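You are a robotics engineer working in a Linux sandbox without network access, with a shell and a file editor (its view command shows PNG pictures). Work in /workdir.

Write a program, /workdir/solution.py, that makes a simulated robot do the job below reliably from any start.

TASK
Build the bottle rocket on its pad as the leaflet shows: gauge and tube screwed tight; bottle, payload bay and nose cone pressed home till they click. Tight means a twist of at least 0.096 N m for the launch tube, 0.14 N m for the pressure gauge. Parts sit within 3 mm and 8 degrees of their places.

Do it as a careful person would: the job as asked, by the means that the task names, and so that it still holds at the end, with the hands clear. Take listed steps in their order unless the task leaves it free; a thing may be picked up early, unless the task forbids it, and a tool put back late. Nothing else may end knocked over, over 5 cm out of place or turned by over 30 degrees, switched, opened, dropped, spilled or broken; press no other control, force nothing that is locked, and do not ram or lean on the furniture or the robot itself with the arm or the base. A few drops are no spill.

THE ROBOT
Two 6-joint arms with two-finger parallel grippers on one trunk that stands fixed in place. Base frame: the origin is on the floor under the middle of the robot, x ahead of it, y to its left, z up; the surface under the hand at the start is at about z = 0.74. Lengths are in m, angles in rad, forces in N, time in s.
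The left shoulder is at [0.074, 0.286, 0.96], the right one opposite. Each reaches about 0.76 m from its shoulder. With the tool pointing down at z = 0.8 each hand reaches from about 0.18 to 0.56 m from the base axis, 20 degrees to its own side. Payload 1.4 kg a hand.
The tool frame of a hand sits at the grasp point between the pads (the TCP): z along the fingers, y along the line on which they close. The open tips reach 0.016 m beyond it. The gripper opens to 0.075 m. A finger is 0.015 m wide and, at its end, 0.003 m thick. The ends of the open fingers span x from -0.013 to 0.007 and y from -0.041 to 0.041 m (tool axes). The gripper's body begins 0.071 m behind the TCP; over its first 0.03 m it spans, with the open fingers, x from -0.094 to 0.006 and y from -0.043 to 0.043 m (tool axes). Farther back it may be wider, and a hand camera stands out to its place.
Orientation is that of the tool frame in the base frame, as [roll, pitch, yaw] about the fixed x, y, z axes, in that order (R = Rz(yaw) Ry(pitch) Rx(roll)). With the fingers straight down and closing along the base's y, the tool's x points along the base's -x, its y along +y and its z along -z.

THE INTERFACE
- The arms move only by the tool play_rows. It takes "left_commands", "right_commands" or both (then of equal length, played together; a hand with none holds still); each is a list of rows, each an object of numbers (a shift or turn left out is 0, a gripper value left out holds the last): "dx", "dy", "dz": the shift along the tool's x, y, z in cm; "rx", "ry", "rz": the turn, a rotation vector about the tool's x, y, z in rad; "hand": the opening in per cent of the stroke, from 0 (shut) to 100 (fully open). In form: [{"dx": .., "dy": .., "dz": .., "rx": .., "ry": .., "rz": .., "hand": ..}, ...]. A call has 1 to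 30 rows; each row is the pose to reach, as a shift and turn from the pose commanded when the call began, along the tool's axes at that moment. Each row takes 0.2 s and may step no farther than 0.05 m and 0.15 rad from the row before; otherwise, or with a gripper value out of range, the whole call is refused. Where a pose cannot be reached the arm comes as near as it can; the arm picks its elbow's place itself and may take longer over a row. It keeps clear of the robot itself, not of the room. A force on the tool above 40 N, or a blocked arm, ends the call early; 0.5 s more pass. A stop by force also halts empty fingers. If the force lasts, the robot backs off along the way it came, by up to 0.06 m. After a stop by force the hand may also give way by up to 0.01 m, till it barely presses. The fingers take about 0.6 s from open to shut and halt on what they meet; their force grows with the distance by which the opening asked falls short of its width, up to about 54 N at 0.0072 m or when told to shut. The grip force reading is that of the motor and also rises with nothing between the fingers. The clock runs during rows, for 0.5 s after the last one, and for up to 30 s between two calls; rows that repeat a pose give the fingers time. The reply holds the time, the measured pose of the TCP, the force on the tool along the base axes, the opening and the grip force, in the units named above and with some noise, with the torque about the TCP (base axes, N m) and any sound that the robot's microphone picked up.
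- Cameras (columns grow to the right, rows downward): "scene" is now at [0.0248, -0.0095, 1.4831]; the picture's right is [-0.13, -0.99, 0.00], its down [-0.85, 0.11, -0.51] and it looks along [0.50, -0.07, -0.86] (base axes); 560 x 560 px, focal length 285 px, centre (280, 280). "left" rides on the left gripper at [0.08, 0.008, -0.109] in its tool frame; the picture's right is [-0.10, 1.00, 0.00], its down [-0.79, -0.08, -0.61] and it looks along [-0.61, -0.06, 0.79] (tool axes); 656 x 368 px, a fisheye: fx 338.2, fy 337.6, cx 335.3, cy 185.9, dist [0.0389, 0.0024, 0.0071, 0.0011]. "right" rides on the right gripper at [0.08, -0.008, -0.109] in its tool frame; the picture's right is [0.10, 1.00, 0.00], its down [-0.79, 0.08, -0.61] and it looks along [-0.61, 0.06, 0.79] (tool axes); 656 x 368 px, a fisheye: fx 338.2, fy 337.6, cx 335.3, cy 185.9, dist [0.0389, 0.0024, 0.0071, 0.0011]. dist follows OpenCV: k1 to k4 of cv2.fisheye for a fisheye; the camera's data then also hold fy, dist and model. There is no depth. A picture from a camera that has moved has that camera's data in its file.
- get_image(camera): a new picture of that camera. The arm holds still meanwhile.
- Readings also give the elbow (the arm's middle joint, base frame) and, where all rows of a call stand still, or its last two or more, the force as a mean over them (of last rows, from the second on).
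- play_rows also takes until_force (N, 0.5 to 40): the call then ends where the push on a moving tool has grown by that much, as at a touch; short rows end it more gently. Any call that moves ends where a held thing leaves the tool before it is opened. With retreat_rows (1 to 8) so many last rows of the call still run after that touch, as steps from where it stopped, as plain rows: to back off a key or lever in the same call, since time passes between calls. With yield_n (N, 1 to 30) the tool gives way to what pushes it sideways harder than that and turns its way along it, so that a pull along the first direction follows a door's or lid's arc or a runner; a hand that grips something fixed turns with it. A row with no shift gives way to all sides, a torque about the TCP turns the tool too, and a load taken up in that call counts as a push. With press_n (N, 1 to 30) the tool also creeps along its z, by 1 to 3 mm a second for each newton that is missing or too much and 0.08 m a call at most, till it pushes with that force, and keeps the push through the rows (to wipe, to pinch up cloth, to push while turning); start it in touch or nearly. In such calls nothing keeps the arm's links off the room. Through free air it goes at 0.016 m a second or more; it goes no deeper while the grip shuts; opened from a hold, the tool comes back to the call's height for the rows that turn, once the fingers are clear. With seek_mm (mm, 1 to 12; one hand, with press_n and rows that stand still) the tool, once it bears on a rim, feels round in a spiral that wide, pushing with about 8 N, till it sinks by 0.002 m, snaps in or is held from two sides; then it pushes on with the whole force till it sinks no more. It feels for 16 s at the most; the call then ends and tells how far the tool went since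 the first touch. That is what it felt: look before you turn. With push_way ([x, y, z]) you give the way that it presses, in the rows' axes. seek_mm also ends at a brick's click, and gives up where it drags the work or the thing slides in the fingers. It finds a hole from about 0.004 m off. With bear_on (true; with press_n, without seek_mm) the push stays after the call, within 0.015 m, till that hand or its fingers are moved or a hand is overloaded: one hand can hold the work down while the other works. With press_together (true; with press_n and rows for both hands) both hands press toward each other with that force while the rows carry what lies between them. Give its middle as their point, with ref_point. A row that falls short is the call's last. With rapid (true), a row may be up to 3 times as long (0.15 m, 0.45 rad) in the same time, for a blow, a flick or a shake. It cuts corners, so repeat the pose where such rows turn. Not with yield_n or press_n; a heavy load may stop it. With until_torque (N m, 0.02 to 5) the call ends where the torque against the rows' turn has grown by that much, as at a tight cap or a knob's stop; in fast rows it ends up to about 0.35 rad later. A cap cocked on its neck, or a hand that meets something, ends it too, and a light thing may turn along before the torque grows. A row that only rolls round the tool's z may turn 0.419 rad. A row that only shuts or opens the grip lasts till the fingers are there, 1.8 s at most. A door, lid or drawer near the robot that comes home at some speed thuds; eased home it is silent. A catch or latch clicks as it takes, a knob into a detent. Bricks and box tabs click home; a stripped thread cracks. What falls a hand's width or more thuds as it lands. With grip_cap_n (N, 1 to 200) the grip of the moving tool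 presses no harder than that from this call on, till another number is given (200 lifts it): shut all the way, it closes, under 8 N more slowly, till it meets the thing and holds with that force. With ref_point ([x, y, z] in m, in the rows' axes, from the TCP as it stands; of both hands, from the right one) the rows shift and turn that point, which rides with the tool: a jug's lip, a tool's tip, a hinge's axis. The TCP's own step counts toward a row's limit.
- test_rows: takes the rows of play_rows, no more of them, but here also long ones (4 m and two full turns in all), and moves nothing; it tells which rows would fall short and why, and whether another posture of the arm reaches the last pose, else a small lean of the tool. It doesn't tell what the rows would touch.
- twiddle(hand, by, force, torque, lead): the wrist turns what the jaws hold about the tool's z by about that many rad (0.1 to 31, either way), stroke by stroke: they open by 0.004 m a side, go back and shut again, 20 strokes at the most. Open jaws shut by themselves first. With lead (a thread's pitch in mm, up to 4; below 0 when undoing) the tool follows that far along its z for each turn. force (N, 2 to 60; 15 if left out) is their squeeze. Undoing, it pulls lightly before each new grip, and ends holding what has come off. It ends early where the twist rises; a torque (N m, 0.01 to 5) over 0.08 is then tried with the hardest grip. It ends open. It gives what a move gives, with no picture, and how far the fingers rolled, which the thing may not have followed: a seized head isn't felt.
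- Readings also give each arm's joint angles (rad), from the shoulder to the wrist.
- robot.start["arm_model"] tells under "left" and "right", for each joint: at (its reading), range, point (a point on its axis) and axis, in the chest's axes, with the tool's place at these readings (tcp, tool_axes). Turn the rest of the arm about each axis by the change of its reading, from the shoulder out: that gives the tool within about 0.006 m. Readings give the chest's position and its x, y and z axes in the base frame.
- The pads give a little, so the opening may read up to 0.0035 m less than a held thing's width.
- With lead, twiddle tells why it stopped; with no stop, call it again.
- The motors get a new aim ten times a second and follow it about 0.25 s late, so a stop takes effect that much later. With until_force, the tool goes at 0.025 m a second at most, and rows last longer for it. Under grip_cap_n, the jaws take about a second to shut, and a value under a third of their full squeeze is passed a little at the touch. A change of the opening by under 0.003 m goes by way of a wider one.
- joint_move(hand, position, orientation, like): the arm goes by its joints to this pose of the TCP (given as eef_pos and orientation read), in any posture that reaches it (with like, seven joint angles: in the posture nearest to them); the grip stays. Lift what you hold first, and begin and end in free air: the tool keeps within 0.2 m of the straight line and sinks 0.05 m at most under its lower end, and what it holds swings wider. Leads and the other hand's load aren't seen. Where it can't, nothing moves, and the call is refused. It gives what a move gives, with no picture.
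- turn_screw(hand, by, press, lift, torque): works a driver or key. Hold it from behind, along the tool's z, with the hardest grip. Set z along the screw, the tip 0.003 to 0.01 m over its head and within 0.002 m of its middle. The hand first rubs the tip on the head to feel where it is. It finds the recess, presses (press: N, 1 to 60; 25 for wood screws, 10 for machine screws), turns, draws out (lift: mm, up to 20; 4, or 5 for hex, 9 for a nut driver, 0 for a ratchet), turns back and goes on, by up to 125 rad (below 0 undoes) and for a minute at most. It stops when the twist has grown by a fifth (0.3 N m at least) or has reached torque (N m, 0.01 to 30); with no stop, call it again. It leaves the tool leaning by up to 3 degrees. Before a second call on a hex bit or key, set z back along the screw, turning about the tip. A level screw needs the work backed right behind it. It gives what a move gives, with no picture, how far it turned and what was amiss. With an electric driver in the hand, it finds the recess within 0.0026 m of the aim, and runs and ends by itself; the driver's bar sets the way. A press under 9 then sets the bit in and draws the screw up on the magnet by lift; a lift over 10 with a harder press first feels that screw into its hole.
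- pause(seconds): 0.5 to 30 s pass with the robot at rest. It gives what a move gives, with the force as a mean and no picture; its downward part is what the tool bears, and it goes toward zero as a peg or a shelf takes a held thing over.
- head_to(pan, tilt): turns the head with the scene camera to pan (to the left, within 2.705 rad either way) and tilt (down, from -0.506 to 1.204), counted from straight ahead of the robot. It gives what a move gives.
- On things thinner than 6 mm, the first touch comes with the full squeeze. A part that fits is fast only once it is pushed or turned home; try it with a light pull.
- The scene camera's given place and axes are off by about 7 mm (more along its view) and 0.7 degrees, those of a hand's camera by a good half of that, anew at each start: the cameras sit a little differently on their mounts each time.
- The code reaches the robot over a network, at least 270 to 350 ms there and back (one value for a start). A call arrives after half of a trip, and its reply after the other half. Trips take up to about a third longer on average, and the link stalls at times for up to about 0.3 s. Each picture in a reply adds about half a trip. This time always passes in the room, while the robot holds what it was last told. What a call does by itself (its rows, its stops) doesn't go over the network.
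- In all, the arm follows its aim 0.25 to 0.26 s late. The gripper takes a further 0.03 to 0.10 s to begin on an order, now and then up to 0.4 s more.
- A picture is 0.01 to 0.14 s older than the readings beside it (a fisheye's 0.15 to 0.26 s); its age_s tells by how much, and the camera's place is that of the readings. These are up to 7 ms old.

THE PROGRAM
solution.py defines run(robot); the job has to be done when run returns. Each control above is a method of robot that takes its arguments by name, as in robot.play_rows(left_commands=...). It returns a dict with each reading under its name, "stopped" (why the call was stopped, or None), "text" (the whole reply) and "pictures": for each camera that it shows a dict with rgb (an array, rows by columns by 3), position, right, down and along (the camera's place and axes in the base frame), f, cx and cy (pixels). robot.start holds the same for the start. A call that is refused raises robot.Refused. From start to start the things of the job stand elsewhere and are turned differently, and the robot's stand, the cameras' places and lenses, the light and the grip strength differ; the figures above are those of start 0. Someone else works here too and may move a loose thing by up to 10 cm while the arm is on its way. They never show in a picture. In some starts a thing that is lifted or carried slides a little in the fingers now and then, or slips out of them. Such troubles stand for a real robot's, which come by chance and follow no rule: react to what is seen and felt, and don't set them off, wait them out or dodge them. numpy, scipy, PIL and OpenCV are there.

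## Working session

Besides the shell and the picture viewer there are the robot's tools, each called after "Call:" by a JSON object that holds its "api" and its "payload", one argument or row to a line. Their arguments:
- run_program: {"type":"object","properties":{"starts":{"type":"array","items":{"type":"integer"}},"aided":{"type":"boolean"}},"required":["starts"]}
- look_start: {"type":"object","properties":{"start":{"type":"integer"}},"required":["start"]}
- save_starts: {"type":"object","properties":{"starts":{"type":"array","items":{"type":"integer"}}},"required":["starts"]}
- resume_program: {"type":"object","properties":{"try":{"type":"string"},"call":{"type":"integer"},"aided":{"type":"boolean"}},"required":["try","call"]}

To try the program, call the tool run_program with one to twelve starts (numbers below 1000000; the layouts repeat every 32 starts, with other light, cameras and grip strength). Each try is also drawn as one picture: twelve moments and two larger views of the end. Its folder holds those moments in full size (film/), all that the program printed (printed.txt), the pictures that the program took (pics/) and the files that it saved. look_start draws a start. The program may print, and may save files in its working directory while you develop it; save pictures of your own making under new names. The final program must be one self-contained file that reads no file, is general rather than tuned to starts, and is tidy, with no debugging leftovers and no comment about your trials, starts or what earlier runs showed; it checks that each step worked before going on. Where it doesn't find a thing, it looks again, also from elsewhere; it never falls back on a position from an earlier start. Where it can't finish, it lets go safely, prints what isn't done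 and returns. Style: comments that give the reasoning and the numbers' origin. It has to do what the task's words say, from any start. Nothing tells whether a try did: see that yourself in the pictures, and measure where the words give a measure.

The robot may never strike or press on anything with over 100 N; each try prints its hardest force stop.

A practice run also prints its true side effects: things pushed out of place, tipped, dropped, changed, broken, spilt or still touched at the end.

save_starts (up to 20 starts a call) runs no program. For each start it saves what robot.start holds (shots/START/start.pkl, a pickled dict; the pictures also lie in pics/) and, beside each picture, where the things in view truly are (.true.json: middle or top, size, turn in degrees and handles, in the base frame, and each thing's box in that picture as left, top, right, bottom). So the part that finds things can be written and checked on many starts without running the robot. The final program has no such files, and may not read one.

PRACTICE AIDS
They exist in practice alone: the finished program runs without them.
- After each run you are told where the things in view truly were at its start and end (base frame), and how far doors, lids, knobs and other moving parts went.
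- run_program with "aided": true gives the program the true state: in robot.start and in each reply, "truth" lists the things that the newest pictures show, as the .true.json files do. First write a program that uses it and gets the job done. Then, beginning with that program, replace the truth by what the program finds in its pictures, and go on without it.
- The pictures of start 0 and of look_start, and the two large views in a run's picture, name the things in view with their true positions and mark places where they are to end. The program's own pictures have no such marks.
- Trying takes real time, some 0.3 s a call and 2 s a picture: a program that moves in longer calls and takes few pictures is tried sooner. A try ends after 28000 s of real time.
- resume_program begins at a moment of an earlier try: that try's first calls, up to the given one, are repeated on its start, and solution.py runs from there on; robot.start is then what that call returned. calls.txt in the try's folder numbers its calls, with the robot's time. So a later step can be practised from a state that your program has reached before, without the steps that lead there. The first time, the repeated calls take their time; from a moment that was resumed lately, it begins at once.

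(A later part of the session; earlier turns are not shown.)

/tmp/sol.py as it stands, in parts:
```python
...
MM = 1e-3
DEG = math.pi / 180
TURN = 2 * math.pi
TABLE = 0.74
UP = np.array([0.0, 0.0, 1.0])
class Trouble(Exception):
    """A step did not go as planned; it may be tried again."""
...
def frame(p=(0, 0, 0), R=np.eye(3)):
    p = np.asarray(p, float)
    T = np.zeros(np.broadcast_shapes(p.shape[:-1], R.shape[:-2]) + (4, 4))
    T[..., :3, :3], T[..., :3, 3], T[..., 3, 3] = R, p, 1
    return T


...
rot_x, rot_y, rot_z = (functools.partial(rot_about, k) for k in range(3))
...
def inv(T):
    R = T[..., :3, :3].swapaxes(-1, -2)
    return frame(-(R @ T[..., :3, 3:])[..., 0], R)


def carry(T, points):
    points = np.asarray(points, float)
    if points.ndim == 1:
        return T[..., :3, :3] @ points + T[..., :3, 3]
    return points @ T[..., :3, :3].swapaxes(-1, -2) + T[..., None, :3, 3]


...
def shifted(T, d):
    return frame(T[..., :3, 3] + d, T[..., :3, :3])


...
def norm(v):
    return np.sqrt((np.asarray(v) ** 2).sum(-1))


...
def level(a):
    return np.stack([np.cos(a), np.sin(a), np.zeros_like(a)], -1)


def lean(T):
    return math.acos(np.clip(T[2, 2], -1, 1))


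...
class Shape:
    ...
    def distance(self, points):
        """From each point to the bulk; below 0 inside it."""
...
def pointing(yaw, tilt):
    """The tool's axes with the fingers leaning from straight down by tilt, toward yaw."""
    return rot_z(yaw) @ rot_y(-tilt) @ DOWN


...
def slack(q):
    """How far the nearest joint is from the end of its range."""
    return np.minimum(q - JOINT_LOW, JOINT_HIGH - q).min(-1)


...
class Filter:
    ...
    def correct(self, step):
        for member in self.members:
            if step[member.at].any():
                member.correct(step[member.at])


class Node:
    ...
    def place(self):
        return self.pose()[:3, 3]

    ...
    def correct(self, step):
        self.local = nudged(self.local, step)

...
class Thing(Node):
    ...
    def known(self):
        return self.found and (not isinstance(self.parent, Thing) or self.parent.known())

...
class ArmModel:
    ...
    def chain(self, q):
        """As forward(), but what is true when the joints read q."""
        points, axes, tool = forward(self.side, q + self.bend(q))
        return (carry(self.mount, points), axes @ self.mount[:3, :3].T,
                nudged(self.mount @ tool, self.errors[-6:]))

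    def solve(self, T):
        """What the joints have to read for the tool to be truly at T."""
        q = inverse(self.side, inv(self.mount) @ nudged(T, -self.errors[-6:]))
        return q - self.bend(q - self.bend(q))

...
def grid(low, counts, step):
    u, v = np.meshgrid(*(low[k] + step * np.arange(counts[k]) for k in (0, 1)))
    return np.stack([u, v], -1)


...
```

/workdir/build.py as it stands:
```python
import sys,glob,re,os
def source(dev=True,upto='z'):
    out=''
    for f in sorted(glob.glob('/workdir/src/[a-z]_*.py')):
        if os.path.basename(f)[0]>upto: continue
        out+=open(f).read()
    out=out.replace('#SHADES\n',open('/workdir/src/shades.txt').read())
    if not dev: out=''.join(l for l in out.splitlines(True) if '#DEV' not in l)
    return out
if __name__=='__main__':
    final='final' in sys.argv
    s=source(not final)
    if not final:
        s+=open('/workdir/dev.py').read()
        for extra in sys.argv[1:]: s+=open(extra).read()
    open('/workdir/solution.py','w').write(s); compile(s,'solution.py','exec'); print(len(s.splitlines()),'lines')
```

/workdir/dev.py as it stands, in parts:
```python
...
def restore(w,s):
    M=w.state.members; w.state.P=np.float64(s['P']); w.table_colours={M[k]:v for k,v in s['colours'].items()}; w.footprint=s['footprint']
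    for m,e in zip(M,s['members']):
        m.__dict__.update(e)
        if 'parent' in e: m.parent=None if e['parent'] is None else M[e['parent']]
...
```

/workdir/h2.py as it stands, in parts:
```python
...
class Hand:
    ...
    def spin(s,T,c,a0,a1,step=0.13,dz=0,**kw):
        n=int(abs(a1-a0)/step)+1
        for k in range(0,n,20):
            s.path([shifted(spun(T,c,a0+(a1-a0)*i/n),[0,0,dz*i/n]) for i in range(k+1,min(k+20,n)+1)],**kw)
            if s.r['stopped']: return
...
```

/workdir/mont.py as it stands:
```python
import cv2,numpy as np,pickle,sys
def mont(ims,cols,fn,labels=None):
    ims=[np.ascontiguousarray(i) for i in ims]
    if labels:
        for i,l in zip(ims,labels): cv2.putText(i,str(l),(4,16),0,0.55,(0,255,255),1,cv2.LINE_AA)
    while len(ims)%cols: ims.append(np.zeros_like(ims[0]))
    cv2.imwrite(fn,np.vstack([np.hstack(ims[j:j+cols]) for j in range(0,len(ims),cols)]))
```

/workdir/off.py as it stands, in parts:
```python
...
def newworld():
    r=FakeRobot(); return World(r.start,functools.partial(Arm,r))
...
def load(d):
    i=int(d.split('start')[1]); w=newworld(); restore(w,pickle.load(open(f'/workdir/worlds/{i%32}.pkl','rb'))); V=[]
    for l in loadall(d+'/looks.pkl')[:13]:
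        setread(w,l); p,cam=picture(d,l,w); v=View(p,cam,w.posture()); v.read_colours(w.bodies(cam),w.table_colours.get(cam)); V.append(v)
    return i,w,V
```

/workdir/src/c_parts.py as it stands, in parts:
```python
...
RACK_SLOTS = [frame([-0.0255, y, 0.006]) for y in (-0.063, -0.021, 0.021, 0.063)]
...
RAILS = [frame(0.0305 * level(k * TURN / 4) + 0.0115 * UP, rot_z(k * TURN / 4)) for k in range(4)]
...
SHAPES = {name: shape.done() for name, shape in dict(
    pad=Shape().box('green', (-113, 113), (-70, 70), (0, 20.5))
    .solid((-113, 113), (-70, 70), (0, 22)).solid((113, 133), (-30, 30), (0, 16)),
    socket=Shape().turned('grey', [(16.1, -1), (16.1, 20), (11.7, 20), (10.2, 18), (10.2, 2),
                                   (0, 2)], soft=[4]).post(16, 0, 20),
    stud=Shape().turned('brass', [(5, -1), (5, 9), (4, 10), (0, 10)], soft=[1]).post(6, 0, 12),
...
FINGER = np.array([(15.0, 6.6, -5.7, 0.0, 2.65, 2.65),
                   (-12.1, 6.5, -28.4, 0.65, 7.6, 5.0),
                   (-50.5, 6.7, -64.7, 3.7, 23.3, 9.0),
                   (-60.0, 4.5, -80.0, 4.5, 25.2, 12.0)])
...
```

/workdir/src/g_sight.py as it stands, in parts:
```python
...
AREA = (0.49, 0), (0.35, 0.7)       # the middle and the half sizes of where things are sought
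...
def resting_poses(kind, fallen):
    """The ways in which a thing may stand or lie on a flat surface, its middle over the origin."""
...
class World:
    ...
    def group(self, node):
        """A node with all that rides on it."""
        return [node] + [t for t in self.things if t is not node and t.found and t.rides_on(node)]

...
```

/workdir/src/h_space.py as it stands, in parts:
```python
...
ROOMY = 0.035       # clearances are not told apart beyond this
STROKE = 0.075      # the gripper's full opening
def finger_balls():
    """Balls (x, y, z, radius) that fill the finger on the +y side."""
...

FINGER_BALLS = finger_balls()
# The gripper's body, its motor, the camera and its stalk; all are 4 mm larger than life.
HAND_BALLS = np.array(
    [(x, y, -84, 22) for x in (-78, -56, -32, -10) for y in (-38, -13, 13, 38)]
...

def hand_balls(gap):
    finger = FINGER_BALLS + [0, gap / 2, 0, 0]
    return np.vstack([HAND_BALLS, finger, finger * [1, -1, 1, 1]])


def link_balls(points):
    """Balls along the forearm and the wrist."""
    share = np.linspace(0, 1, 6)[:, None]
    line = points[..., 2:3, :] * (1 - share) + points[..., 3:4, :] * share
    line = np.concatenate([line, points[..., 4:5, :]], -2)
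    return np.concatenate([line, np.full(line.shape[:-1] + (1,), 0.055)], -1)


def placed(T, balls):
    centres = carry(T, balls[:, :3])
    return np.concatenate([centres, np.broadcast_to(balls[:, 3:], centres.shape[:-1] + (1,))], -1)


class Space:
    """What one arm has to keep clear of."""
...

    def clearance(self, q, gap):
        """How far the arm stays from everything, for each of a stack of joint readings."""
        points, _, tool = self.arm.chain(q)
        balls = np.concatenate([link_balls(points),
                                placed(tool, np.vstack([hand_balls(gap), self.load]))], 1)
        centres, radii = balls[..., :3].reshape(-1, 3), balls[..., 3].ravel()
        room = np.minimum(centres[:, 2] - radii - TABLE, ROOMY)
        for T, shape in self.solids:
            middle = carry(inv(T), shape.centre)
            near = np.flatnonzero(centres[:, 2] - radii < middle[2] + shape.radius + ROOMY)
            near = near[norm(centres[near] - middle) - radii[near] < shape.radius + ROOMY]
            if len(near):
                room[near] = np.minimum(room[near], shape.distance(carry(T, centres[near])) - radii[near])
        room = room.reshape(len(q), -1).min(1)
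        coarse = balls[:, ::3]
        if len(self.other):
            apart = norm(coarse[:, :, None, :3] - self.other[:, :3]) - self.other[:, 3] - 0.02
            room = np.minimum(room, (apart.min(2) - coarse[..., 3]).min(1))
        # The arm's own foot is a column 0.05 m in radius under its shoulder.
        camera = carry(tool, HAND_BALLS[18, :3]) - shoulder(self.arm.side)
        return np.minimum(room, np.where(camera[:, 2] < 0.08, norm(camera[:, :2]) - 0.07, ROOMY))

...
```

```bash
cd /workdir && ls; ls runs; python3 tab.py 2>/dev/null | head -60
```

```text
arm1.py
build.py
colours
dev.py
e1.py
e2.py
geo.pkl
geo.py
gfit.py
gmm.py
h2.py
kin0.py
lg.py
lib0.py
lib1.py
mont.py
off.py
old
pics
reg.py
runs
s0.pkl
s4.pkl
sets.pkl
sfm.py
shots
solution.py
src
start0
sv.py
t.py
t2.py
tab.py
train.py
v
worlds
002_start1
004_start0
005_start0
006_start0
007_start0
007_start4
008_start4
009_start4
010_start4
011_start4
012_start4
013_start4
014_start4
015_start4
016_start4
017_start4
018_start4
019_start4
020_start4
021_start4
022_start4
022_start7
023_start0
023_start1
023_start2
024_start1
024_start11
024_start14
024_start17
024_start22
024_start23
024_start24
024_start28
024_start5
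024_start9
['launch pad', 'pressure gauge', 'launch tube', 'neck seal', 'release collar', 'fin can', 'fin holder', 'rocket bottle', 'payload bay', 'ballast weight', 'rolled parachute', 'nose cone']
 0  43, -8/ -82 | 64, 15 | 53, 17/ -56 | 29, -8 | 28,  4 | 35, 27 | 44,-30/ -68 | 66, -9 | 58,-18 | 29,-25 | 30,-42 | 64,-32 | [0.74, 0.782] [-68.0]
 1  36,  1/  -7 | 45, 14 | 50, 26/ -68 | 32, 14 | 31, 26 | 34, 42 | 32,-16/ -94 | 60, 37 | 46,-14 | 20,-28 | 18, -2 | 34,-32 | [0.74, 0.782] [-94.0]
 2  40, 11/ -86 | 55, 12 | 42, 37/ -95 | 45, 28 | 58, 32 | 26, 22 | 34,-10/ -88 | 32, 47 | 27,  6 | 49, -9 | 51,-23 | 58,  2 | [0.74, 0.782] [-88.0]
 3  48, -2/ 159 | 53, 37 | 38, 16/-105 | 28, 13 | 26,  2 | 27, 22 | 40,-22/ -60 | 45, 21 | 55,-18 | 57,-27 | 50,-33 | 26,-25 | [0.74, 0.782] [-60.0]
 4  41,  5/ -93 | 32, 33 | 55, 27/-130 | 56, -1 | 28,-13 | 27, 21 | 43,-19/ -58 | 41, 40 | 58,-20 | 25,-22 | 37,-31 | 36,-40 | [0.74, 0.782] [-58.0]
 5  49,  7/  -9 | 49, 50 | 58, 30/ -94 | 39, 26 | 72, 17 | 42, 36 |   --   | 57, 21 | 60,-36 | 36,-31 | 69,  6 | 64,-26 | [0.74, 0.782] [-114.0]
 6  45,-11/  15 | 35, 18 | 50, 16/ -94 | 62, 12 | 34,  9 | 49,  6 | 38,-33/-115 | 26, -6 | 52,-26 | 35,-50 | 60,-26 | 53,-40 | [0.74, 0.782] [-115.0]
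 7  45,  4/ -90 | 32, 18 | 60, 20/ -89 | 69, 13 | 45, 25 | 32, 31 | 41,-16/ -73 | 56, 48 | 49,-29 | 32, -5 | 58,  7 | 33,-35 | [0.74, 0.782] [-73.0]
 8  37, -6/-178 | 29, 10 | 50, 14/ -89 | 40, 12 | 52, 33 | 27, 24 | 40,-21/-101 | 64, 12 | 60,-26 | 33,-37 | 26,-24 | 43,-40 | [0.74, 0.782] [-101.0]
 9  56,  1/  11 | 42, 15 | 66, 23/-112 | 38,  7 | 52, 21 | 41, 26 | 44,-24/-101 | 51, 35 | 48,-39 | 57,-40 | 57,-27 | 58,-19 | [0.74, 0.782] [-101.0]
10  32,  4/ 177 | 41, 29 | 50, 31/ -95 | 33, 21 | 54, 14 | 29, 32 | 36,-16/ -69 | 42, 18 | 54,  2 | 32,-38 | 32,-29 | 54,-12 | [0.74, 0.782] [-69.0]
11  47,  0/ -34 | 56, 32 | 65, 18/ -90 | 40, 22 | 57, 41 | 41, 41 | 55,-22/-114 | 51, 20 | 70, -0 | 71,-10 | 39,-30 | 70,-40 | [0.74, 0.782] [-114.0]
12  35,  9/ -90 | 53, 33 | 43, 27/ -96 | 23,  6 | 28, 28 | 45, 48 | 32,-10/ -90 | 48, 13 | 35,-33 | 47,-15 | 28,-20 | 48,  0 | [0.74, 0.782] [-90.0]
13  43,-10/ -84 | 28,-21 | 58,  3/ -82 | 34, 11 | 59, -8 | 42, 20 | 44,-30/ -86 | 44,  9 | 62,-40 | 62,-49 | 57,-27 | 40,-47 | [0.74, 0.782] [-86.0]
14  52, -9/ -84 | 38,  6 | 74,  8/-100 | 68,-14 | 37,-14 | 39, 22 | 52,-33/ -96 | 55, 16 | 68,-34 | 40,-51 | 36,-29 | 54,-47 | [0.74, 0.782] [-96.0]
15  48,-11/ -92 | 55, 11 | 71,  8/-109 | 64,-13 | 45, 10 | 45, 21 | 42,-31/ -87 | 72, 31 | 65,-33 | 35,-16 | 65,-25 | 50,-41 | [0.74, 0.782] [-87.0]
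16  39,  4/  38 | 25, 31 | 59, 17/ -85 | 41, 38 | 28, 23 | 31, 47 |   --   | 48, 27 | 63,  7 | 36,-38 | 24,-13 | 25,-20 | [0.74, 0.782] [-100.0]
17  46, -4/ 174 | 50, 17 | 65, 25/-109 | 72, -1 | 38, 21 | 45, 36 | 52,-24/ -80 | 73,  9 | 67, -9 | 58,-44 | 58,-35 | 41,-42 | [0.74, 0.782] [-80.0]
18  44,  5/  12 | 34, 43 | 51, 29/ -82 | 43, 19 | 33, 26 | 23, 14 | 37,-14/ -74 | 55, 38 | 22,  2 | 25,-25 | 50, -7 | 38,-26 | [0.74, 0.782] [-74.0]
19  37,  3/ -91 | 26,  8 | 58, 20/ -66 | 27, 41 | 27, 22 | 36, 34 | 33,-19/ -76 | 48, 41 | 55, -5 | 28,-29 | 26, -0 | 42,-31 | [0.74, 0.782] [-76.0]
20  50, -6/ -93 | 35, -2 | 53, 21/ -87 | 66, 30 | 37,  8 | 41, 26 | 47,-26/ -88 | 68,  3 | 65, -5 | 50,-35 | 41,-45 | 64,-42 | [0.74, 0.782] [-88.0]
21  40,  1/-178 | 45, 22 | 58, 28/ -64 | 29, 36 | 30, 18 | 38, 36 | 31,-16/ -85 | 47, 14 | 47,-40 | 28,-30 | 46,-24 | 49,-14 | [0.74, 0.782] [-85.0]
22  49,  5/ -89 | 22, 30 | 39, 34/-102 | 20, 23 | 24, 40 | 32,  3 |   --   | 31, 16 | 29,-38 | 21, 11 | 27,-27 | 41,-28 | [0.74, 0.782] [-85.0]
23  49,  9/ 157 | 77, 33 | 47, 36/ -81 | 43, 28 | 32, 30 | 34, 43 | 40,-10/ -75 | 67, 31 | 59, -7 | 30,  4 | 46,-23 | 32,-27 | [0.74, 0.782] [-75.0]
24  33,  4/ -90 | 48, -4 | 50, 21/-114 | 52,  5 | 19, -0 | 38, 30 | 35,-18/ -89 | 38, 40 | 52,-17 | 20,-18 | 45,-26 | 31,-40 | [0.74, 0.782] [-89.0]
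25  43,  6/-116 | 28,  8 | 51, 25/ -90 | 64, 34 | 26, -3 | 37, 29 | 32,-18/ -74 | 50, 48 | 31,-35 | 57,-36 | 48,-29 | 58,-25 | [0.74, 0.782] [-74.0]
26  46, 11/ 168 | 58, 39 | 69, 29/ -92 | 34, 33 | 45, 35 | 56, 55 |   --   | 66,  9 | 39,-32 | 36,-10 | 55,-21 | 65, -7 | [0.74, 0.782] [-92.0]
27  41, -8/  -1 | 47, 34 | 45,  5/-112 | 59, -2 | 74, 14 | 33, 27 |   --   | 65,  5 | 60,-24 | 42,-38 | 31,-29 | 63,-13 | [0.74, 0.782] [-105.0]
28  40, -5/ -11 | 32, 25 | 58, 22/ -55 | 57, -2 | 23, 13 | 40, 37 | 35,-21/ -89 | 24, 41 | 39, 15 | 22,  1 | 22,-17 | 46,-32 | [0.74, 0.782] [-89.0]
29  44,-10/ -91 | 29,  8 | 56, 14/ -80 | 43, 10 | 30, -2 | 36, 29 |   --   | 69, 13 | 61, -6 | 31,-42 | 32,-21 | 47,-50 | [0.74, 0.782] [-71.0]
30  50, -6/ -90 | 37, 14 | 64, 15/-107 | 36, -6 | 51, 14 | 46, 35 | 42,-28/ -90 | 66, -1 | 64,-22 | 58,-35 | 62, -7 | 51,-48 | [0.74, 0.782] [-90.0]
31  54,  6/ 121 | 37, 30 | 59, 26/ -88 | 71, 27 | 31, 40 | 34,  7 | 43,-18/ -90 | 45, 27 | 57,-18 | 34,-30 | 30,-16 | 46,-30 | [0.74, 0.782] [-90.0]
{'bottle holder', 'fins', 'release collar', 'rolled parachute', 'ballast weight', 'nose cone', 'neck seal', 'fin holder', 'pressure gauge', 'rocket bottle', 'launch pad', 'launch tube', 'fin can', 'payload bay'}
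0 [0.2679, 0.0584, 1.0097] [3.138, 0.003, -3.141] [0.3256, -0.3191, 0.9623] [3.135, 0.004, -3.136] [0.0001, 0.0, 0.9599] [-0.133, 1.038] 285.4 338.2 338.2
1 [0.2921, 0.1618, 1.0133] [-3.136, -0.002, 3.142] [0.313, -0.1072, 0.9629] [-3.136, -0.018, -3.136] [0.0001, -0.0003, 0.9601] [0.058, 1.061] 222.8 338.2 338.2
2 [0.282, 0.1779, 1.0192] [-3.137, -0.005, -3.141] [0.3072, -0.1277, 0.962] [3.136, -0.003, -3.138] [-0.0, 0.0002, 0.9599] [0.316, 1.07] 246.3 338.2 338.2
3 [0.2721, 0.0322, 0.9952] [-3.14, 0.007, 3.14] [0.3286, -0.2181, 0.9631] [3.138, -0.004, 3.141] [-0.0, -0.0001, 0.9601] [0.04, 1.091] 238.6 338.2 338.2
4 [0.3236, 0.0805, 0.9629] [-3.133, 0.0, 3.14] [0.3263, -0.2224, 0.9624] [3.136, 0.0, 3.141] [-0.0, 0.0001, 0.96] [-0.024, 1.087] 265.8 338.2 338.2
5 [0.2604, 0.4645, 0.9617] [3.133, -0.002, -3.14] [0.2622, -0.4606, 1.0091] [-3.124, 0.0, 3.136] [0.0001, -0.0001, 0.9601] [0.148, 1.164] 233.5 338.2 338.2
6 [0.2722, 0.0323, 0.9642] [-3.14, 0.007, 3.138] [0.2957, -0.2616, 1.0234] [3.136, 0.002, 3.14] [0.0002, -0.0, 0.96] [-0.318, 1.058] 275.9 338.2 338.2
7 [0.2917, 0.1617, 1.0123] [3.14, -0.005, -3.141] [0.3091, -0.1175, 0.996] [-3.134, -0.021, -3.136] [0.0001, -0.0001, 0.96] [-0.026, 1.054] 253.3 338.2 338.2
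8 [0.294, 0.4071, 0.9616] [3.129, -0.007, -3.14] [0.3168, -0.236, 0.9636] [3.137, 0.002, 3.142] [0.0001, -0.0, 0.96] [-0.119, 0.937] 259.9 338.2 338.2
9 [0.322, 0.0941, 0.9628] [3.138, 0.003, 3.142] [0.2258, -0.5023, 0.9624] [-3.126, -0.002, 3.137] [0.0, 0.0002, 0.96] [-0.012, 0.85] 269.7 338.2 338.2
10 [0.3133, 0.1147, 0.9899] [-3.138, -0.002, 3.138] [0.3089, -0.1255, 0.9858] [3.138, -0.004, -3.14] [-0.0, 0.0, 0.96] [0.002, 1.1] 260.5 338.2 338.2
11 [0.3037, 0.1365, 1.0191] [-3.136, -0.002, 3.138] [0.2583, -0.472, 0.962] [-3.135, -0.002, 3.138] [0.0002, 0.0002, 0.9598] [0.091, 1.005] 213.8 338.2 338.2
12 [0.3083, 0.1271, 0.9624] [3.14, -0.004, 3.14] [0.304, -0.1315, 0.9618] [-3.136, -0.017, -3.138] [0.0001, -0.0, 0.9599] [0.113, 1.096] 240.8 338.2 338.2
13 [0.3018, 0.3938, 0.9603] [3.126, -0.004, -3.138] [0.2032, -0.5193, 0.9617] [-3.129, 0.002, 3.14] [0.0001, 0.0001, 0.9602] [-0.23, 1.037] 244.6 338.2 338.2
14 [0.3013, 0.3983, 0.9647] [3.128, 0.003, -3.135] [0.2506, -0.5941, 0.9631] [-3.126, -0.007, 3.14] [0.0001, 0.0001, 0.96] [-0.26, 0.904] 229.9 338.2 338.2
15 [0.2976, 0.4045, 0.9833] [3.124, -0.002, -3.136] [0.3029, -0.2533, 0.9625] [3.138, 0.002, -3.141] [-0.0001, -0.0001, 0.96] [-0.169, 1.133] 214.9 338.2 338.2
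16 [0.2868, 0.1717, 0.9969] [3.138, 0.002, 3.14] [0.2805, -0.4359, 0.9614] [-3.124, 0.002, 3.136] [-0.0, 0.0001, 0.9598] [0.185, 1.035] 234.7 338.2 338.2
17 [0.2795, 0.4389, 0.9612] [3.129, -0.005, -3.138] [0.3265, -0.2207, 0.9876] [3.136, -0.005, 3.14] [-0.0001, -0.0, 0.9601] [-0.101, 1.004] 250.0 338.2 338.2
18 [0.3129, 0.1147, 0.9638] [-3.136, 0.0, 3.138] [0.2646, -0.4573, 1.0135] [-3.123, 0.0, 3.138] [0.0001, 0.0, 0.96] [0.133, 1.124] 286.9 338.2 338.2
19 [0.2498, 0.1115, 1.0205] [3.136, 0.002, 3.138] [0.3243, -0.0825, 0.9617] [3.141, 0.002, -3.14] [0.0001, 0.0001, 0.9599] [0.096, 1.065] 290.5 338.2 338.2
20 [0.2666, 0.0635, 1.0036] [3.141, 0.003, 3.141] [0.3043, -0.2506, 0.9987] [3.136, -0.002, -3.141] [0.0, 0.0001, 0.9598] [-0.155, 0.99] 261.1 338.2 338.2
21 [0.2849, 0.4272, 0.9622] [3.122, -0.002, -3.14] [0.3191, -0.2316, 0.9951] [3.138, -0.003, -3.141] [0.0001, 0.0003, 0.96] [0.016, 1.166] 242.5 338.2 338.2
22 [0.298, 0.4004, 0.9626] [3.127, -0.003, -3.14] [0.2879, -0.2688, 0.9637] [3.136, -0.002, -3.142] [0.0, -0.0, 0.96] [0.082, 0.981] 215.5 338.2 338.2
23 [0.2494, 0.4792, 0.9622] [3.122, 0.002, -3.138] [0.3178, -0.1001, 0.9629] [3.137, -0.002, -3.14] [0.0001, -0.0001, 0.96] [0.209, 1.107] 208.9 338.2 338.2
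24 [0.3062, 0.1276, 0.962] [3.138, -0.012, 3.136] [0.3, -0.1479, 0.9619] [3.138, -0.001, 3.14] [-0.0001, 0.0, 0.96] [0.012, 1.084] 260.9 338.2 338.2
25 [0.2851, 0.4285, 0.9633] [3.129, 0.004, -3.14] [0.3497, -0.1839, 0.9627] [3.137, -0.002, 3.141] [-0.0, 0.0, 0.96] [0.009, 1.162] 211.7 338.2 338.2
```

View /workdir/start0/pics/000_scene.png

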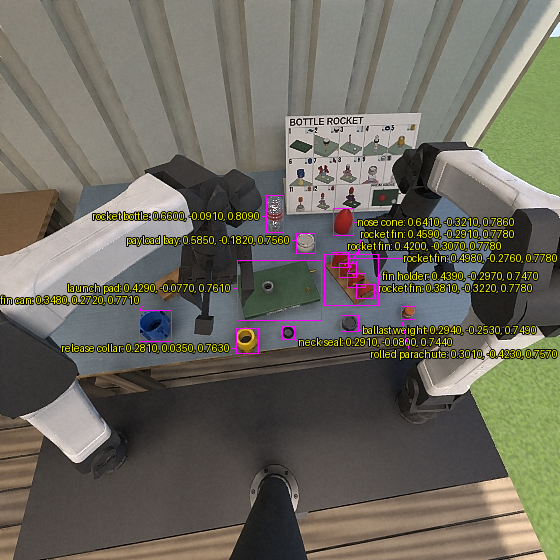

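```bash
cd /workdir && grep -rhoi "heard[^|]\{0,100\}" runs/0[01]*/printed.txt runs/02[0-2]*/printed.txt | sed 's/[0-9.]\+/N/g' | cut -c1-90 | sort | uniq -c | sort -rn | head -20; grep -rh -i "stopped\|left the\|slip" runs/0[01]*/printed.txt runs/02[0-2]*/printed.txt | sed 's/[0-9.]\+/N/g' | cut -c1-220 | sort | uniq -c | sort -rn | head -12; cat lib1.py | head -150
```

```text
      3 heard: snap
      2 {'stopped': None, 'text': 'right hand would fall short: row N (row N: joint N at its end (N is at the shoulder); short by N m and N rad; no clear posture reaches the last pose from here)', 'right hand would fall short': 
      2 dict_keys(['stopped', 'text', 'clock', 'left_eef_pos', 'left_orientation', 'left_wrist_force', 'left_moment', 'left_finger_gap', 'left_gripper_force', 'left_joint angles', 'left_elbow', 'right_eef_pos', 'right_orientatio
      1 twiddle p [N -N N] z [N N] F [N, -N, N] M [-N, N, -N] gap N N the grip shut on nothing | fingers rolled: N strokes: N stopped: the grip shut on nothing
      1 stopped: the grip shut on nothing
      1 low p [N  N N] yaw -N z [N -N] F [-N, N, -N] M [N, N, N] gap N N | stopped in row N (left hand): the force on the tool changed by as much as was asked; the commanded pose now lies on the row's line, as far along as the t
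      1 dict_keys(['stopped', 'text', 'taken', 'truth', 'pictures'])
      1 a=N p [N -N N] yaw -N z [-N  N] F [N, -N, N] M [-N, N, -N] gap N N stopped in row N (left hand): the torque grew by the amount asked; the commanded pose is now the measured one | stopped in row N (left hand): the torque 
import numpy as np, pickle, json, os, time, math
import cv2
from scipy.spatial.transform import Rotation as Rot
np.set_printoptions(precision=4, suppress=True, linewidth=200)
def rpy(o): return Rot.from_euler('xyz', o).as_matrix()
DOWN = np.diag([-1.,1.,-1.])
def Rz(a): c,s=math.cos(a),math.sin(a); return np.array([[c,-s,0],[s,c,0],[0,0,1.]])
def Ry(a): c,s=math.cos(a),math.sin(a); return np.array([[c,0,s],[0,1.,0],[-s,0,c]])
def Rx(a): c,s=math.cos(a),math.sin(a); return np.array([[1.,0,0],[0,c,-s],[0,s,c]])
def rv(R): return Rot.from_matrix(R).as_rotvec()
def rm(w): return Rot.from_rotvec(w).as_matrix()
SIDE={'left':1,'right':-1}
LO=np.array([-2.58,-1.535,0.035,-1.535,0.035,-2.059]); HI=np.array([2.58,2.059,3.054,1.535,3.106,2.059])
# q in right-arm convention (left: q0, q5 negated, q4 -> pi - q4)
def toq(side,j):
    q=np.array(j,float)[[0,1,3,4,5,6]]
    if side>0: q[0]=-q[0]; q[5]=-q[5]; q[4]=np.pi-q[4]
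    return q
def fk(side,q,full=False):
    R=Rz(q[0]); p=np.array([0.06,0.3*side,0.96]); P=[p]; A=[R[:,2]]
    p=p+R@[0.02,0,0]; P.append(p); A.append(R[:,1]); R=R@Ry(q[1])
    p=p+R@[0,0,0.264]; P.append(p); A.append(R[:,1]); R=R@Ry(q[2]-np.pi/2)
    p=p+R@[0.245,0,0.06]; P.append(p); A.append(R[:,1]); R=R@Ry(q[3]-np.pi/2)
    p=p+R@[0,0,-0.074]; P.append(p); A.append(-R[:,0]); R=R@Rx(np.pi/2-q[4])
    P.append(p); A.append(-R[:,2]); R=R@Rz(-q[5])
    p=p+R@[-0.044,0,-0.1663]; R=R@DOWN
    return (p,R,np.array(P),np.array(A)) if full else (p,R)
def ik(side,p,R):
    W=p-0.1663*R[:,2]-0.044*R[:,0]-[0.06,0.3*side,0.96]
    q0=math.atan2(W[1],W[0]); M=Rz(-q0)@R@DOWN
    th=math.atan2(M[0,2],M[2,2]); a=-math.asin(np.clip(M[1,2],-1,1))
    N=Rx(-a)@Ry(-th)@M; q5=-math.atan2(N[1,0],N[0,0])
    r=math.hypot(W[0],W[1])-0.02+0.074*math.sin(th); h=W[2]+0.074*math.cos(th)
    L1=0.264; L2=math.hypot(0.245,0.06); d=math.hypot(r,h)
    c=(d*d-L1*L1-L2*L2)/(2*L1*L2)
    if abs(c)>1: return None
    b=math.acos(c); q1=math.atan2(r,h)-math.atan2(L2*math.sin(b),L1+L2*c)
    q2=b+math.atan2(0.06,0.245); q3=th-q1-q2+np.pi
    return np.array([q0,q1,q2,q3,np.pi/2-a,q5])
def margin(side,p,R):
    q=ik(side,np.array(p,float),R)
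    if q is None: return -1
    return min((q-LO).min(),(HI-q).min(),q[2]-0.24)
def pose(yaw,tilt=0,roll=0): return Rz(yaw)@Ry(-tilt)@DOWN@Rz(roll)
```

```bash
cd /workdir && python3 - <<'EOF'
import re
s=open('src/h_space.py').read()
s=s.replace('''FINGER_BALLS = finger_balls()
# The gripper's body, its motor, the camera and its stalk; all are 4 mm larger than life.
HAND_BALLS = np.array(''','''FINGER_BALLS = finger_balls()
# The gripper's body, its motor, the camera and its stalk; all are 4 mm larger than life.
BODY_BALLS = np.array(''')
s=s.replace('''def hand_balls(gap):
    finger = FINGER_BALLS + [0, gap / 2, 0, 0]
    return np.vstack([HAND_BALLS, finger, finger * [1, -1, 1, 1]])
''','''def hand_balls(gap, load=np.zeros((0, 4))):
    """The hand's balls and those of its load, for an opening or for each of a stack of openings."""
    balls = np.vstack([BODY_BALLS, load, FINGER_BALLS, FINGER_BALLS * [1, -1, 1, 1]])
    side = np.repeat([0, 0.5, -0.5], [len(BODY_BALLS) + len(load), len(FINGER_BALLS), len(FINGER_BALLS)])
    return balls + np.multiply.outer(gap, np.outer(side, [0, 1, 0, 0]))
''')
s=s.replace('''    centres = carry(T, balls[:, :3])
    return np.concatenate([centres, np.broadcast_to(balls[:, 3:], centres.shape[:-1] + (1,))], -1)''','''    centres = carry(T, balls[..., :3])
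    return np.concatenate([centres, np.broadcast_to(balls[..., 3:], centres.shape[:-1] + (1,))], -1)''')
s=s.replace('HAND_BALLS','BODY_BALLS')
s=s.replace('''    def clearance(self, q, gap):
        """How far the arm stays from everything, for each of a stack of joint readings."""
        points, _, tool = self.arm.chain(q)
        balls = np.concatenate([link_balls(points),
                                placed(tool, np.vstack([hand_balls(gap), self.load]))], 1)
        centres, radii = balls[..., :3].reshape(-1, 3), balls[..., 3].ravel()
        room = np.minimum(centres[:, 2] - radii - TABLE, ROOMY)
''','''    def clearance(self, q, gap, grazing=False):
        """How far the arm stays from everything, for each of a stack of joint readings.

        With grazing, the fingertips may come down to the table."""
        points, _, tool = self.arm.chain(q)
        balls = np.concatenate([link_balls(points), placed(tool, hand_balls(gap, self.load))], 1)
        centres, radii = balls[..., :3].reshape(-1, 3), balls[..., 3].ravel()
        room = centres[:, 2] - radii - TABLE
        if grazing:
            room[(radii < 0.005) & (room > -0.0015)] += 0.01
        room = np.minimum(room, ROOMY)
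''')
open('src/h_space.py','w').write(s)
EOF
cat > src/j_plan.py <<'EOF'


# ---------------------------------------------------------------------------
# Choosing grips, and routes for a thing that one grip can't take all the way
# ---------------------------------------------------------------------------

@dataclass
class Grip:
    pose: np.ndarray    # the tool in the thing's frame
    point: np.ndarray   # the middle between the pads, in the thing's frame
    width: float        # the opening that is read when the thing is held
    opening: float      # the opening with which the fingers pass over it
    squeeze: float
    back: float         # how far the tool draws back along its z to be clear of it
    cost: float


# Where each kind is held, in mm: the point's x and height, the way that the tool leans (degrees),
# how far toward the fingertips the point lies from the TCP, the least height of the tips (they
# stay over the table and over the rim of what the part sinks into), the part's width there and
# the opening read on it; then the squeeze in N, and the lean that suits best.
HOLDS = dict(
    gauge=[(0, 22, 0, 5, 9, 40, 39, 20, 10)],
    tube=[(0, 80, 0, 3, 60, 20, 18.3, 20, 10), (0, 78, 0, 9, 60, 20, 18.3, 20, 90)],
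    seal=[(0, 4, 0, 12, -0.5, 33, 24, 4, 10)],
    collar=[(0, 40, 0, 3, 20, 48, 47, 10, 15)],
    can=[(0, 52, 45, 4, 30, 60, 61, 15, 20)],
    fin=[(30, 42, 180, 3, 20, 4, 3.6, 20, 15), (27, 40, 0, 3, 20, 4, 3.6, 20, -40),
         (27.5, 14, 90, 7, 3, 55, 54, 10, 60), (27.5, 14, -90, 7, 3, 55, 54, 10, 60),
         (27.5, 12, 90, 12, 3, 55, 54, 10, 90), (27.5, 12, -90, 12, 3, 55, 54, 10, 90)],
    bottle=[(0, 115, 0, 3, 80, 52, 49, 12, 30)],
    bay=[(0, 14, 0, 5, 3, 60, 58.7, 20, 15)],
    ballast=[(0, 13.5, 0, 12.5, 10.3, 43, 42, 20, 10)],
    chute=[(0, 22, 0, 5, 9, 27, 27, 10, 15)],
    nose=[(0, 36, 0, 8, 12, 59, 58.7, 15, 20)])
SPARE = 0.016       # the fingers open this much wider than the part


@functools.cache
def grips_for(kind, fallen):
    """The grips in which the hand touches a thing with its pads alone."""
    shape, grips = SHAPES[kind], []
    tips = [(x, 0, FINGER[0, 0]) for x in FINGER[0, 1:3]]
    for x, z, facing, depth, lowest, width, read, squeeze, best in HOLDS[kind]:
        for tilt in range(-170, 181, 10) if fallen else range(-40, 71, 10):
            # A shallow grip is taken nearer to the corner of the tips that hangs lowest.
            within = np.array([4 * math.sin(tilt * DEG) * (depth > 10), 0, depth]) * MM
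            point = np.array([x, 0, z]) * MM
            pose = frame(point, pointing(facing * DEG, tilt * DEG)) @ frame(-within)
            pose[2, 3] += max(0, lowest * MM - carry(pose, np.array(tips) * MM)[:, 2].min())
            balls = placed(pose, hand_balls((width + 3) * MM))
            if (shape.distance(balls[:, :3]) - balls[:, 3]).min() < 0:
                continue
            back = np.clip(0.028 - carry(inv(pose), shape.corners)[:, 2].min(), 0.04, 0.085)
            grips.append(Grip(pose, point, read * MM, min(width * MM + SPARE, STROKE), squeeze, back,
                              min(0.5 * ((tilt - best) / 40) ** 2, 1.5)))
    return grips


def likenesses(kind):
    """The turns about its own axis that make no difference to a thing."""
    return np.arange(0, TURN, dict(fin=TURN, can=TURN / 4).get(kind, SPIN_STEP))


def spun(T, angle):
    return T @ frame(R=rot_z(angle))


SPIN_STEP = 10 * DEG
LIFT = 0.03         # takes any part out of its holder


@dataclass
class Station:
    """A pose in which a thing is taken or left, and what that costs with each arm and grip."""
    pose: np.ndarray
    cost: np.ndarray    # by arm and grip
    spin: np.ndarray    # by arm and grip: the best turn of the thing about its own axis
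    base: Thing = None  # what it rests on there


class Router:
    """Plans how one thing gets from where it is to where it belongs."""

    def __init__(self, world, thing, in_hand=None):
        self.world, self.thing, self.in_hand = world, thing, in_hand
        self.grips = grips_for(thing.kind, not in_hand and lean(thing.pose()) > 0.3
                               or bool(in_hand) and in_hand.pose[2, 2] > -0.3) + [in_hand] * bool(in_hand)

    def costs(self, poses, rise=LIFT, ignore=()):
        """What it costs each arm to hold the thing at some poses with each grip, to draw back from
        there, and to lift it. The cost grows from 0 as a joint nears its end or the hand an obstacle."""
        grips = self.grips
        tools = poses[..., None, :, :] @ np.array([grip.pose for grip in grips])
        back = tools @ frame([[0, 0, -grip.back] for grip in grips])
        gaps = np.broadcast_to([grip.opening for grip in grips], tools.shape[:-2])
        costs = np.full((2, *gaps.shape), np.inf)
        for arm, cost in zip(self.world.arms, costs):
            space = Space(self.world, arm, ignore or [self.thing], other_arm=False)
            q = arm.solve(np.array([tools, back, shifted(tools, rise * UP)]))
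            # Near a straight elbow, a few mm more of reach take a great deal of its range.
            margin = np.minimum(slack(q), 0.5 * (q[..., 2] - 0.45)).min(0)
            able = margin > 0.02
            if able.any():
                q = q[:, able]
                room = np.min([space.clearance(k, gaps[able], grazing=True) for k in q], 0)
                cost[able] = (np.where(room > 0.001, (np.maximum(0.012 - room, 0) / 0.007) ** 2, np.inf)
                              + (np.maximum(0.3 - margin[able], 0) / 0.2) ** 2
                              + 0.3 * (q[0, :, 4] - TURN / 4) ** 2 + 0.08 * q[0, :, 5] ** 2)
        return costs

    def station(self, pose, base=None, rise=LIFT, spins=None, to_turn=False):
        """With to_turn, the hand should be able to go on clockwise from there."""
        spins = likenesses(self.thing.kind) if spins is None else spins
        costs = self.costs(spun(pose, spins), rise)
        if to_turn:
            easy = costs < costs.min((0, 1, 2)) + 3
            run = np.cumprod([np.roll(easy, k, 1) for k in range(1, 16)], 0).sum(0) * SPIN_STEP
            costs += 1.5 / (run + 0.3)
        return Station(pose, costs.min(1), spins[costs.argmin(1)], base)

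    def source(self):
        pose = self.thing.pose()
        if self.in_hand:
            cost = np.full((2, len(self.grips)), np.inf)
            cost[self.world.arms.index(self.thing.parent), -1] = 0
            return Station(pose, cost, cost)
        spins = likenesses(self.thing.kind)
        if abs(pose[2, 2]) < 0.7 and len(spins) > 4:
            # On a thing that lies on its side, the fingers close level.
            spins = math.atan2(pose[2, 1], pose[2, 0]) + np.array([0, TURN / 2])
        return self.station(pose, spins=spins)

    def spots(self):
        """Some free places on the table, well within the area in which things have stood."""
        world, thing = self.world, self.thing
        hull = ConvexHull(np.array(world.footprint)).equations
        points = grid(np.subtract(*AREA), (np.array(AREA[1]) / 0.01).astype(int), 0.02).reshape(-1, 2)
        points = points[(points @ hull[:, :2].T + hull[:, 2]).max(1) < 0]
        points = np.c_[points, np.full(len(points), TABLE)]
        solids = Space(world, world.arms[0], [thing]).solids
        room = np.min([shape.distance(carry(T, points + z * UP))
                       for T, shape in solids for z in (0.01, 0.06)], 0)
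        spots = []
        for i in np.argsort(-np.minimum(room, 0.09) + 0.02 * points[:, 0]):
            if room[i] > thing.shape.high[0] + 0.02 and all(norm(points[i] - p) > 0.055 for p in spots):
                spots.append(points[i])
        return spots[:24]

    def relays(self):
        """Ever more places where the thing might be set down for a new grip."""
        world, kind = self.world, self.thing.kind
        yield []
        if kind == 'fin':
            rack = world.parts['rack']
            taken = [fin.place() for fin in world.fins if fin.known() and fin.parent not in world.arms]
            yield [self.station(T, rack) for T in rack.pose() @ np.array(RACK_SLOTS)
                   if all(norm(T[:3, 3] - p) > 0.02 for p in taken)]
        spots, step = self.spots(), dict(fin=45, can=30).get(kind, 360)
        spins = likenesses(kind)[::1 if step < 360 else 2]
        yield [self.station(frame(p, rot_z(yaw * DEG)), spins=spins)
               for p in spots for yaw in range(0, 90 if kind == 'can' else 360, step)]
        if self.thing.pose()[2, 2] < -0.7:
            lying = [T for T in resting_poses(kind, True) if abs(T[2, 2]) < 0.7][::2]
            yield [self.station(shifted(T, p), spins=np.array([1, 3]) * TURN / 4 - (kind == 'can') * TURN / 8)
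                   for p in spots[:8] for T in lying]

    def route(self, goals):
        """The cheapest route to one of some stations: its cost, and its first leg as
        arm, grip, the station where that begins, and the one where it ends."""
        stations = [self.source(), *goals]
        for more in self.relays():
            stations += more
            costs = np.array([station.cost + [grip.cost / 2 for grip in self.grips] for station in stations])
            costs = np.float32(costs).reshape(len(stations), -1)
            legs = np.array([(costs + cost).min(1) for cost in costs]) + LEG_COST
            legs[1:1 + len(goals)] = np.inf
            total, before = dijkstra(np.where(legs < np.inf, legs, 0), indices=0, return_predecessors=True)
            end = 1 + total[1:1 + len(goals)].argmin()
            if total[end] < 2 * LEG_COST + 1.5:
                break
        if total[end] == np.inf:
            return Leg(np.inf)
        stop = end
        while before[stop]:
            stop = before[stop]
        at = np.unravel_index((costs[0] + costs[stop]).argmin(), stations[0].cost.shape)
        return Leg(total[end], self.world.arms[at[0]], self.grips[at[1]], stations[0].spin[at],
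                   stations[stop], stations[stop].spin[at], stations[end])

    def swing(self, angle):
        """How best to take hold of the thing to turn it about its axis: the arm, the grip, the turn
        of the thing at which to begin, and how much of angle is done in one stroke."""
        thing, step = self.thing, math.copysign(SPIN_STEP, angle)
        around = np.arange(0, TURN, SPIN_STEP)
        costs = self.costs(spun(thing.pose(), around), 0)
        starts = np.rint(likenesses(thing.kind) / SPIN_STEP).astype(int)
        count = min(math.ceil(angle / step), 18)
        ahead = costs[:, (starts + np.arange(count + 1)[:, None] * int(np.sign(angle))) % len(around)]
        # What rides on the thing turns with the hand, so it need only be missed at the start.
        riders = self.world.group(thing)[1:]
        for (i, start), (j, grip) in itertools.product(enumerate(starts), enumerate(self.grips * bool(riders))):
            balls = placed(spun(thing.pose(), around[start]) @ grip.pose, hand_balls(grip.opening))
            room = min((r.shape.distance(carry(inv(r.pose()), balls[:, :3])) - balls[:, 3]).min() for r in riders)
            ahead[:, :, i, j] += np.inf if room < 0.001 else (max(0.008 - room, 0) / 0.005) ** 2
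        done = np.minimum(np.arange(1, count + 1) * SPIN_STEP, abs(angle))
        worst = np.maximum.accumulate(ahead, 1)[:, 1:]
        total = worst + [grip.cost for grip in self.grips] + (1.5 * min(abs(angle), 3) / done)[:, None, None]
        a, n, i, j = np.unravel_index(total.argmin(), total.shape)
        if total[a, n, i, j] == np.inf:
            raise Trouble(f'no way to turn the {thing.kind}')
        return self.world.arms[a], self.grips[j], around[starts[i]], math.copysign(done[n], angle)


@dataclass
class Leg:
    cost: float             # of the whole route
    arm: Arm = None
    grip: Grip = None
    taken_at: float = 0     # the turn about the thing's own axis with which the grip is taken
    end: Station = None
    left_at: float = 0      # the same where it is left
    goal: Station = None


LEG_COST = 2.5
EOF
cat > t.py <<'EOF'
exec(open('/workdir/off.py').read())
FITS=dict(gauge=('stud',0,11.5,11.5),tube=('socket',4,20,20),seal=('tube',16,95,95),collar=('tube',-4,24,95),can=('collar',38,46,99),fin=('can',0,44.3,52),bottle=('tube',24,95,97),bay=('bottle',117,139,139),ballast=('bay',24.5,32.6,32.6),chute=('ballast',13,18,19.6),nose=('bay',24,32.6,71.5))
def tilt(g): return round(math.degrees(math.atan2(g.pose[2,0],-g.pose[2,2]))*-1)
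def desc(l):
    if l.cost==np.inf: return 'NONE'
    g=l.grip; return f"{l.cost:.1f}{l.arm.name[0]}{tilt(g)}"+('' if l.end is l.goal else '*')
def one(i):
    w=newworld(); restore(w,pickle.load(open(f'worlds/{i}.pkl','rb')))
    for a in w.arms: a.correct(0)
    s=f'{i:2}'; t0=time.time()
    for kind,(b,seat,mouth,clear) in FITS.items():
        base=w.parts[b]; rise=(clear-seat+18)*MM
        if kind=='fin':
            left=list(w.fins)
            for k in range(4):
                best=[]
                for f in left:
                    R=Router(w,f); saved=base.local; goals=[]
                    for yaw in range(0,360,15):
                        base.local=spun(saved,yaw*DEG); goals.append(R.station(base.pose()@RAILS[k],base,rise))
                    base.local=saved
                    best.append((R.route(goals),f))
                    if best[-1][0].cost<5: break
                l,f=min(best,key=lambda x:x[0].cost); left.remove(f); s+=' f'+desc(l)
                f.parent,f.local=base,RAILS[k]
                try: a,g,st,an=Router(w,base).swing(TURN/4); s+=f'({an/DEG:.0f})'
                except Trouble: s+='(NO)'
            continue
        t=w.parts[kind]; R=Router(w,t); local=frame([0,0,seat*MM])
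        l=R.route([R.station(base.pose()@local,base,rise,spins=np.arange(0,TURN,SPIN_STEP),to_turn=kind in('gauge','tube'))])
        s+=f' {kind[:4]} '+desc(l); t.parent,t.local=base,local
        if kind in('gauge','tube'):
            a,g,st,an=Router(w,t).swing(-20); s+=f'({a.name[0]}{tilt(g)}:{an/DEG:.0f})'
    return s+f' {time.time()-t0:.0f}s'
if __name__=='__main__':
    for k in HOLDS: print(k,[(tilt(g),round(g.back*1e3)) for g in grips_for(k,False)])
    from multiprocessing import Pool
    with Pool(2) as P:
        for s in P.imap(one,[1,5,9,11,14,17,22,23,24,28]): print(s,flush=True)
EOF
export OMP_NUM_THREADS=1 OPENBLAS_NUM_THREADS=1; time python3 t.py
```

```text
gauge [(-40, 40), (-30, 40), (-20, 40), (-10, 40), (0, 40), (10, 40), (20, 40), (30, 40), (40, 40), (50, 42), (60, 43), (70, 44)]
tube [(-40, 43), (-30, 43), (-20, 43), (-10, 42), (0, 40), (10, 42), (20, 43), (30, 43), (40, 43), (50, 42), (60, 41), (70, 40), (-40, 40), (-30, 40), (-20, 40), (-10, 40), (0, 40), (10, 40), (20, 40), (30, 40), (40, 40), (50, 40), (60, 40), (70, 40)]
seal [(-40, 40), (-30, 40), (-20, 40), (-10, 40), (0, 40), (10, 40), (20, 40), (30, 40), (40, 40), (50, 40), (60, 40), (70, 40)]
collar [(-40, 45), (-30, 42), (-20, 40), (-10, 40), (0, 40), (10, 40), (20, 40), (30, 42), (40, 45), (50, 47), (60, 48), (70, 49)]
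can [(-40, 52), (-30, 48), (-20, 44), (-10, 40), (0, 40), (10, 40), (20, 44), (30, 48), (40, 51), (50, 53), (60, 55), (70, 56)]
fin [(-10, 52), (20, 40), (30, 40), (40, 40), (50, 40), (60, 40), (70, 41), (-40, 40), (-30, 40), (-20, 42), (-10, 46), (0, 49), (10, 53), (20, 57), (30, 59), (40, 61), (50, 61), (60, 60), (70, 59), (-40, 63), (-30, 67), (-20, 70), (-10, 71), (0, 71), (10, 71), (20, 70), (30, 67), (40, 63), (50, 57), (60, 50), (70, 43), (-40, 63), (-30, 67), (-20, 70), (-10, 71), (0, 71), (10, 71), (20, 70), (30, 67), (40, 63), (50, 57), (60, 50), (70, 43), (-40, 59), (-30, 64), (-20, 67), (-10, 68), (0, 68), (10, 68), (20, 67), (30, 64), (40, 59), (50, 53), (60, 46), (70, 40), (-40, 59), (-30, 64), (-20, 67), (-10, 68), (0, 68), (10, 68), (20, 67), (30, 64), (40, 59), (50, 53), (60, 46), (70, 40)]
bottle [(-40, 55), (-30, 55), (-20, 54), (-10, 52), (0, 49), (10, 52), (20, 54), (30, 55), (40, 55), (50, 55), (60, 56), (70, 55)]
bay [(-40, 54), (-30, 52), (-20, 49), (-10, 46), (0, 42), (10, 46), (20, 49), (30, 51), (40, 53), (50, 54), (60, 55), (70, 55)]
ballast [(-40, 40), (-30, 40), (-20, 40), (-10, 40), (0, 40), (10, 40), (20, 40), (30, 40), (40, 40), (50, 40), (60, 40), (70, 40)]
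chute [(-40, 40), (-30, 40), (-20, 40), (-10, 40), (0, 40), (10, 40), (20, 40), (30, 40), (40, 40), (50, 40), (60, 40), (70, 40)]
nose [(-40, 65), (-30, 70), (-20, 74), (-10, 76), (0, 77), (10, 76), (20, 74), (30, 70), (40, 65), (50, 59), (60, 55), (70, 52)]
 1 gaug 3.1l10(r10:-180) tube 3.1l10(l10:-180) seal 3.2l-20 coll 3.0r40 can 2.5l20 f3.3r20(90) f2.8r20(90) f2.9r20(90) f2.9r20(90) bott 2.5l30 bay 2.5r20 ball 4.5r-30 chut NONE nose 2.7r30 7s
 5 gaug 3.7l30(l40:-90) tube 3.1l20(l10:-180) seal 3.3l40 coll NONE can 2.5l20 f2.7r30(90) f2.7r30(90) f2.8r30(90) f2.8r30(90) bott 2.5l30 bay 2.7r40 ball 4.1r40 chut 6.3l50 nose 2.8r50 4s
 9 gaug 5.0r50(r50:-40) tube 3.6l40(l40:-110) seal 3.1r40 coll 2.6l30 can 2.7l30 f2.8r30(60) f2.8r30(60) f2.8r30(60) f2.8r30(60) bott 2.5l40 bay 2.7r40 ball 3.9r40 chut 3.6r50 nose 2.8r50 2s
11 gaug 3.7l40(r30:-140) tube 3.7l40(l20:-150) seal 3.1r40 coll 2.6l30 can 2.6l20 f2.8r30(90) f2.8r30(90) f2.8r30(90) f3.0r40(90) bott 2.5l30 bay NONE ball 4.6r50 chut 3.5r30 nose 2.8r50 4s
14 gaug 3.1r10(r10:-180) tube 6.2l70(r30:-130) seal 3.4r40 coll 2.6r30 can 2.6r40 f2.9r30(90) f2.9r30(90) f3.0r20(90) f6.5r40*(90) bott 2.6l50 bay 2.7r40 ball 3.7r30 chut 3.7r30 nose 2.6r40 4s
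17 gaug 3.1l10(l0:-180) tube 3.6l40(r30:-130) seal NONE coll 2.7r40 can 2.7l40 f3.0r20(70) f3.0r20(70) f3.1r20(70) f6.9r40*(70) bott 3.1l70 bay 3.2r50 ball 3.7r30 chut 3.5r30 nose 2.7r40 5s
22 gaug 5.6l-20(r10:-180) tube 3.1l20(l20:-150) seal 3.7l-30 coll 3.1l-20 can 2.5l20 f3.9r30(90) f2.8r30(90) f2.8r30(90) f7.1r-10*(90) bott 2.6l30 bay 3.8r40 ball 4.4r50 chut 3.5l40 nose 3.1r50 11s
23 gaug NONE(l0:-180) tube 3.4l30(l40:-120) seal 3.2l40 coll 2.8l30 can 2.6l30 f2.9r30(90) f2.9r30(90) f2.9r30(90) f2.9r30(90) bott 2.6l50 bay 3.2r50 ball 3.9l30 chut 3.7r50 nose 2.8l50 4s
24 gaug 3.1r10(r10:-180) tube 3.0l10(l10:-180) seal 3.1r40 coll 3.1l-10 can 2.5l20 f3.0r20(90) f2.8r30(90) f2.8r30(90) f2.9r30(90) bott 2.5l30 bay 2.5r20 ball 4.5l50 chut 3.4r30 nose 2.8r30 5s
28 gaug 3.7r40(r10:-180) tube 3.1l20(l10:-180) seal 3.1l40 coll 3.1r40 can 2.6l10 f3.4r20(90) f2.9r30(90) f2.9r30(90) f2.9r30(90) bott 3.2l20 bay 2.5l20 ball 4.5r-20 chut 4.1r-20 nose 2.5r20 5s
real	0m26.598s
user	0m50.235s
sys	0m0.341s
```

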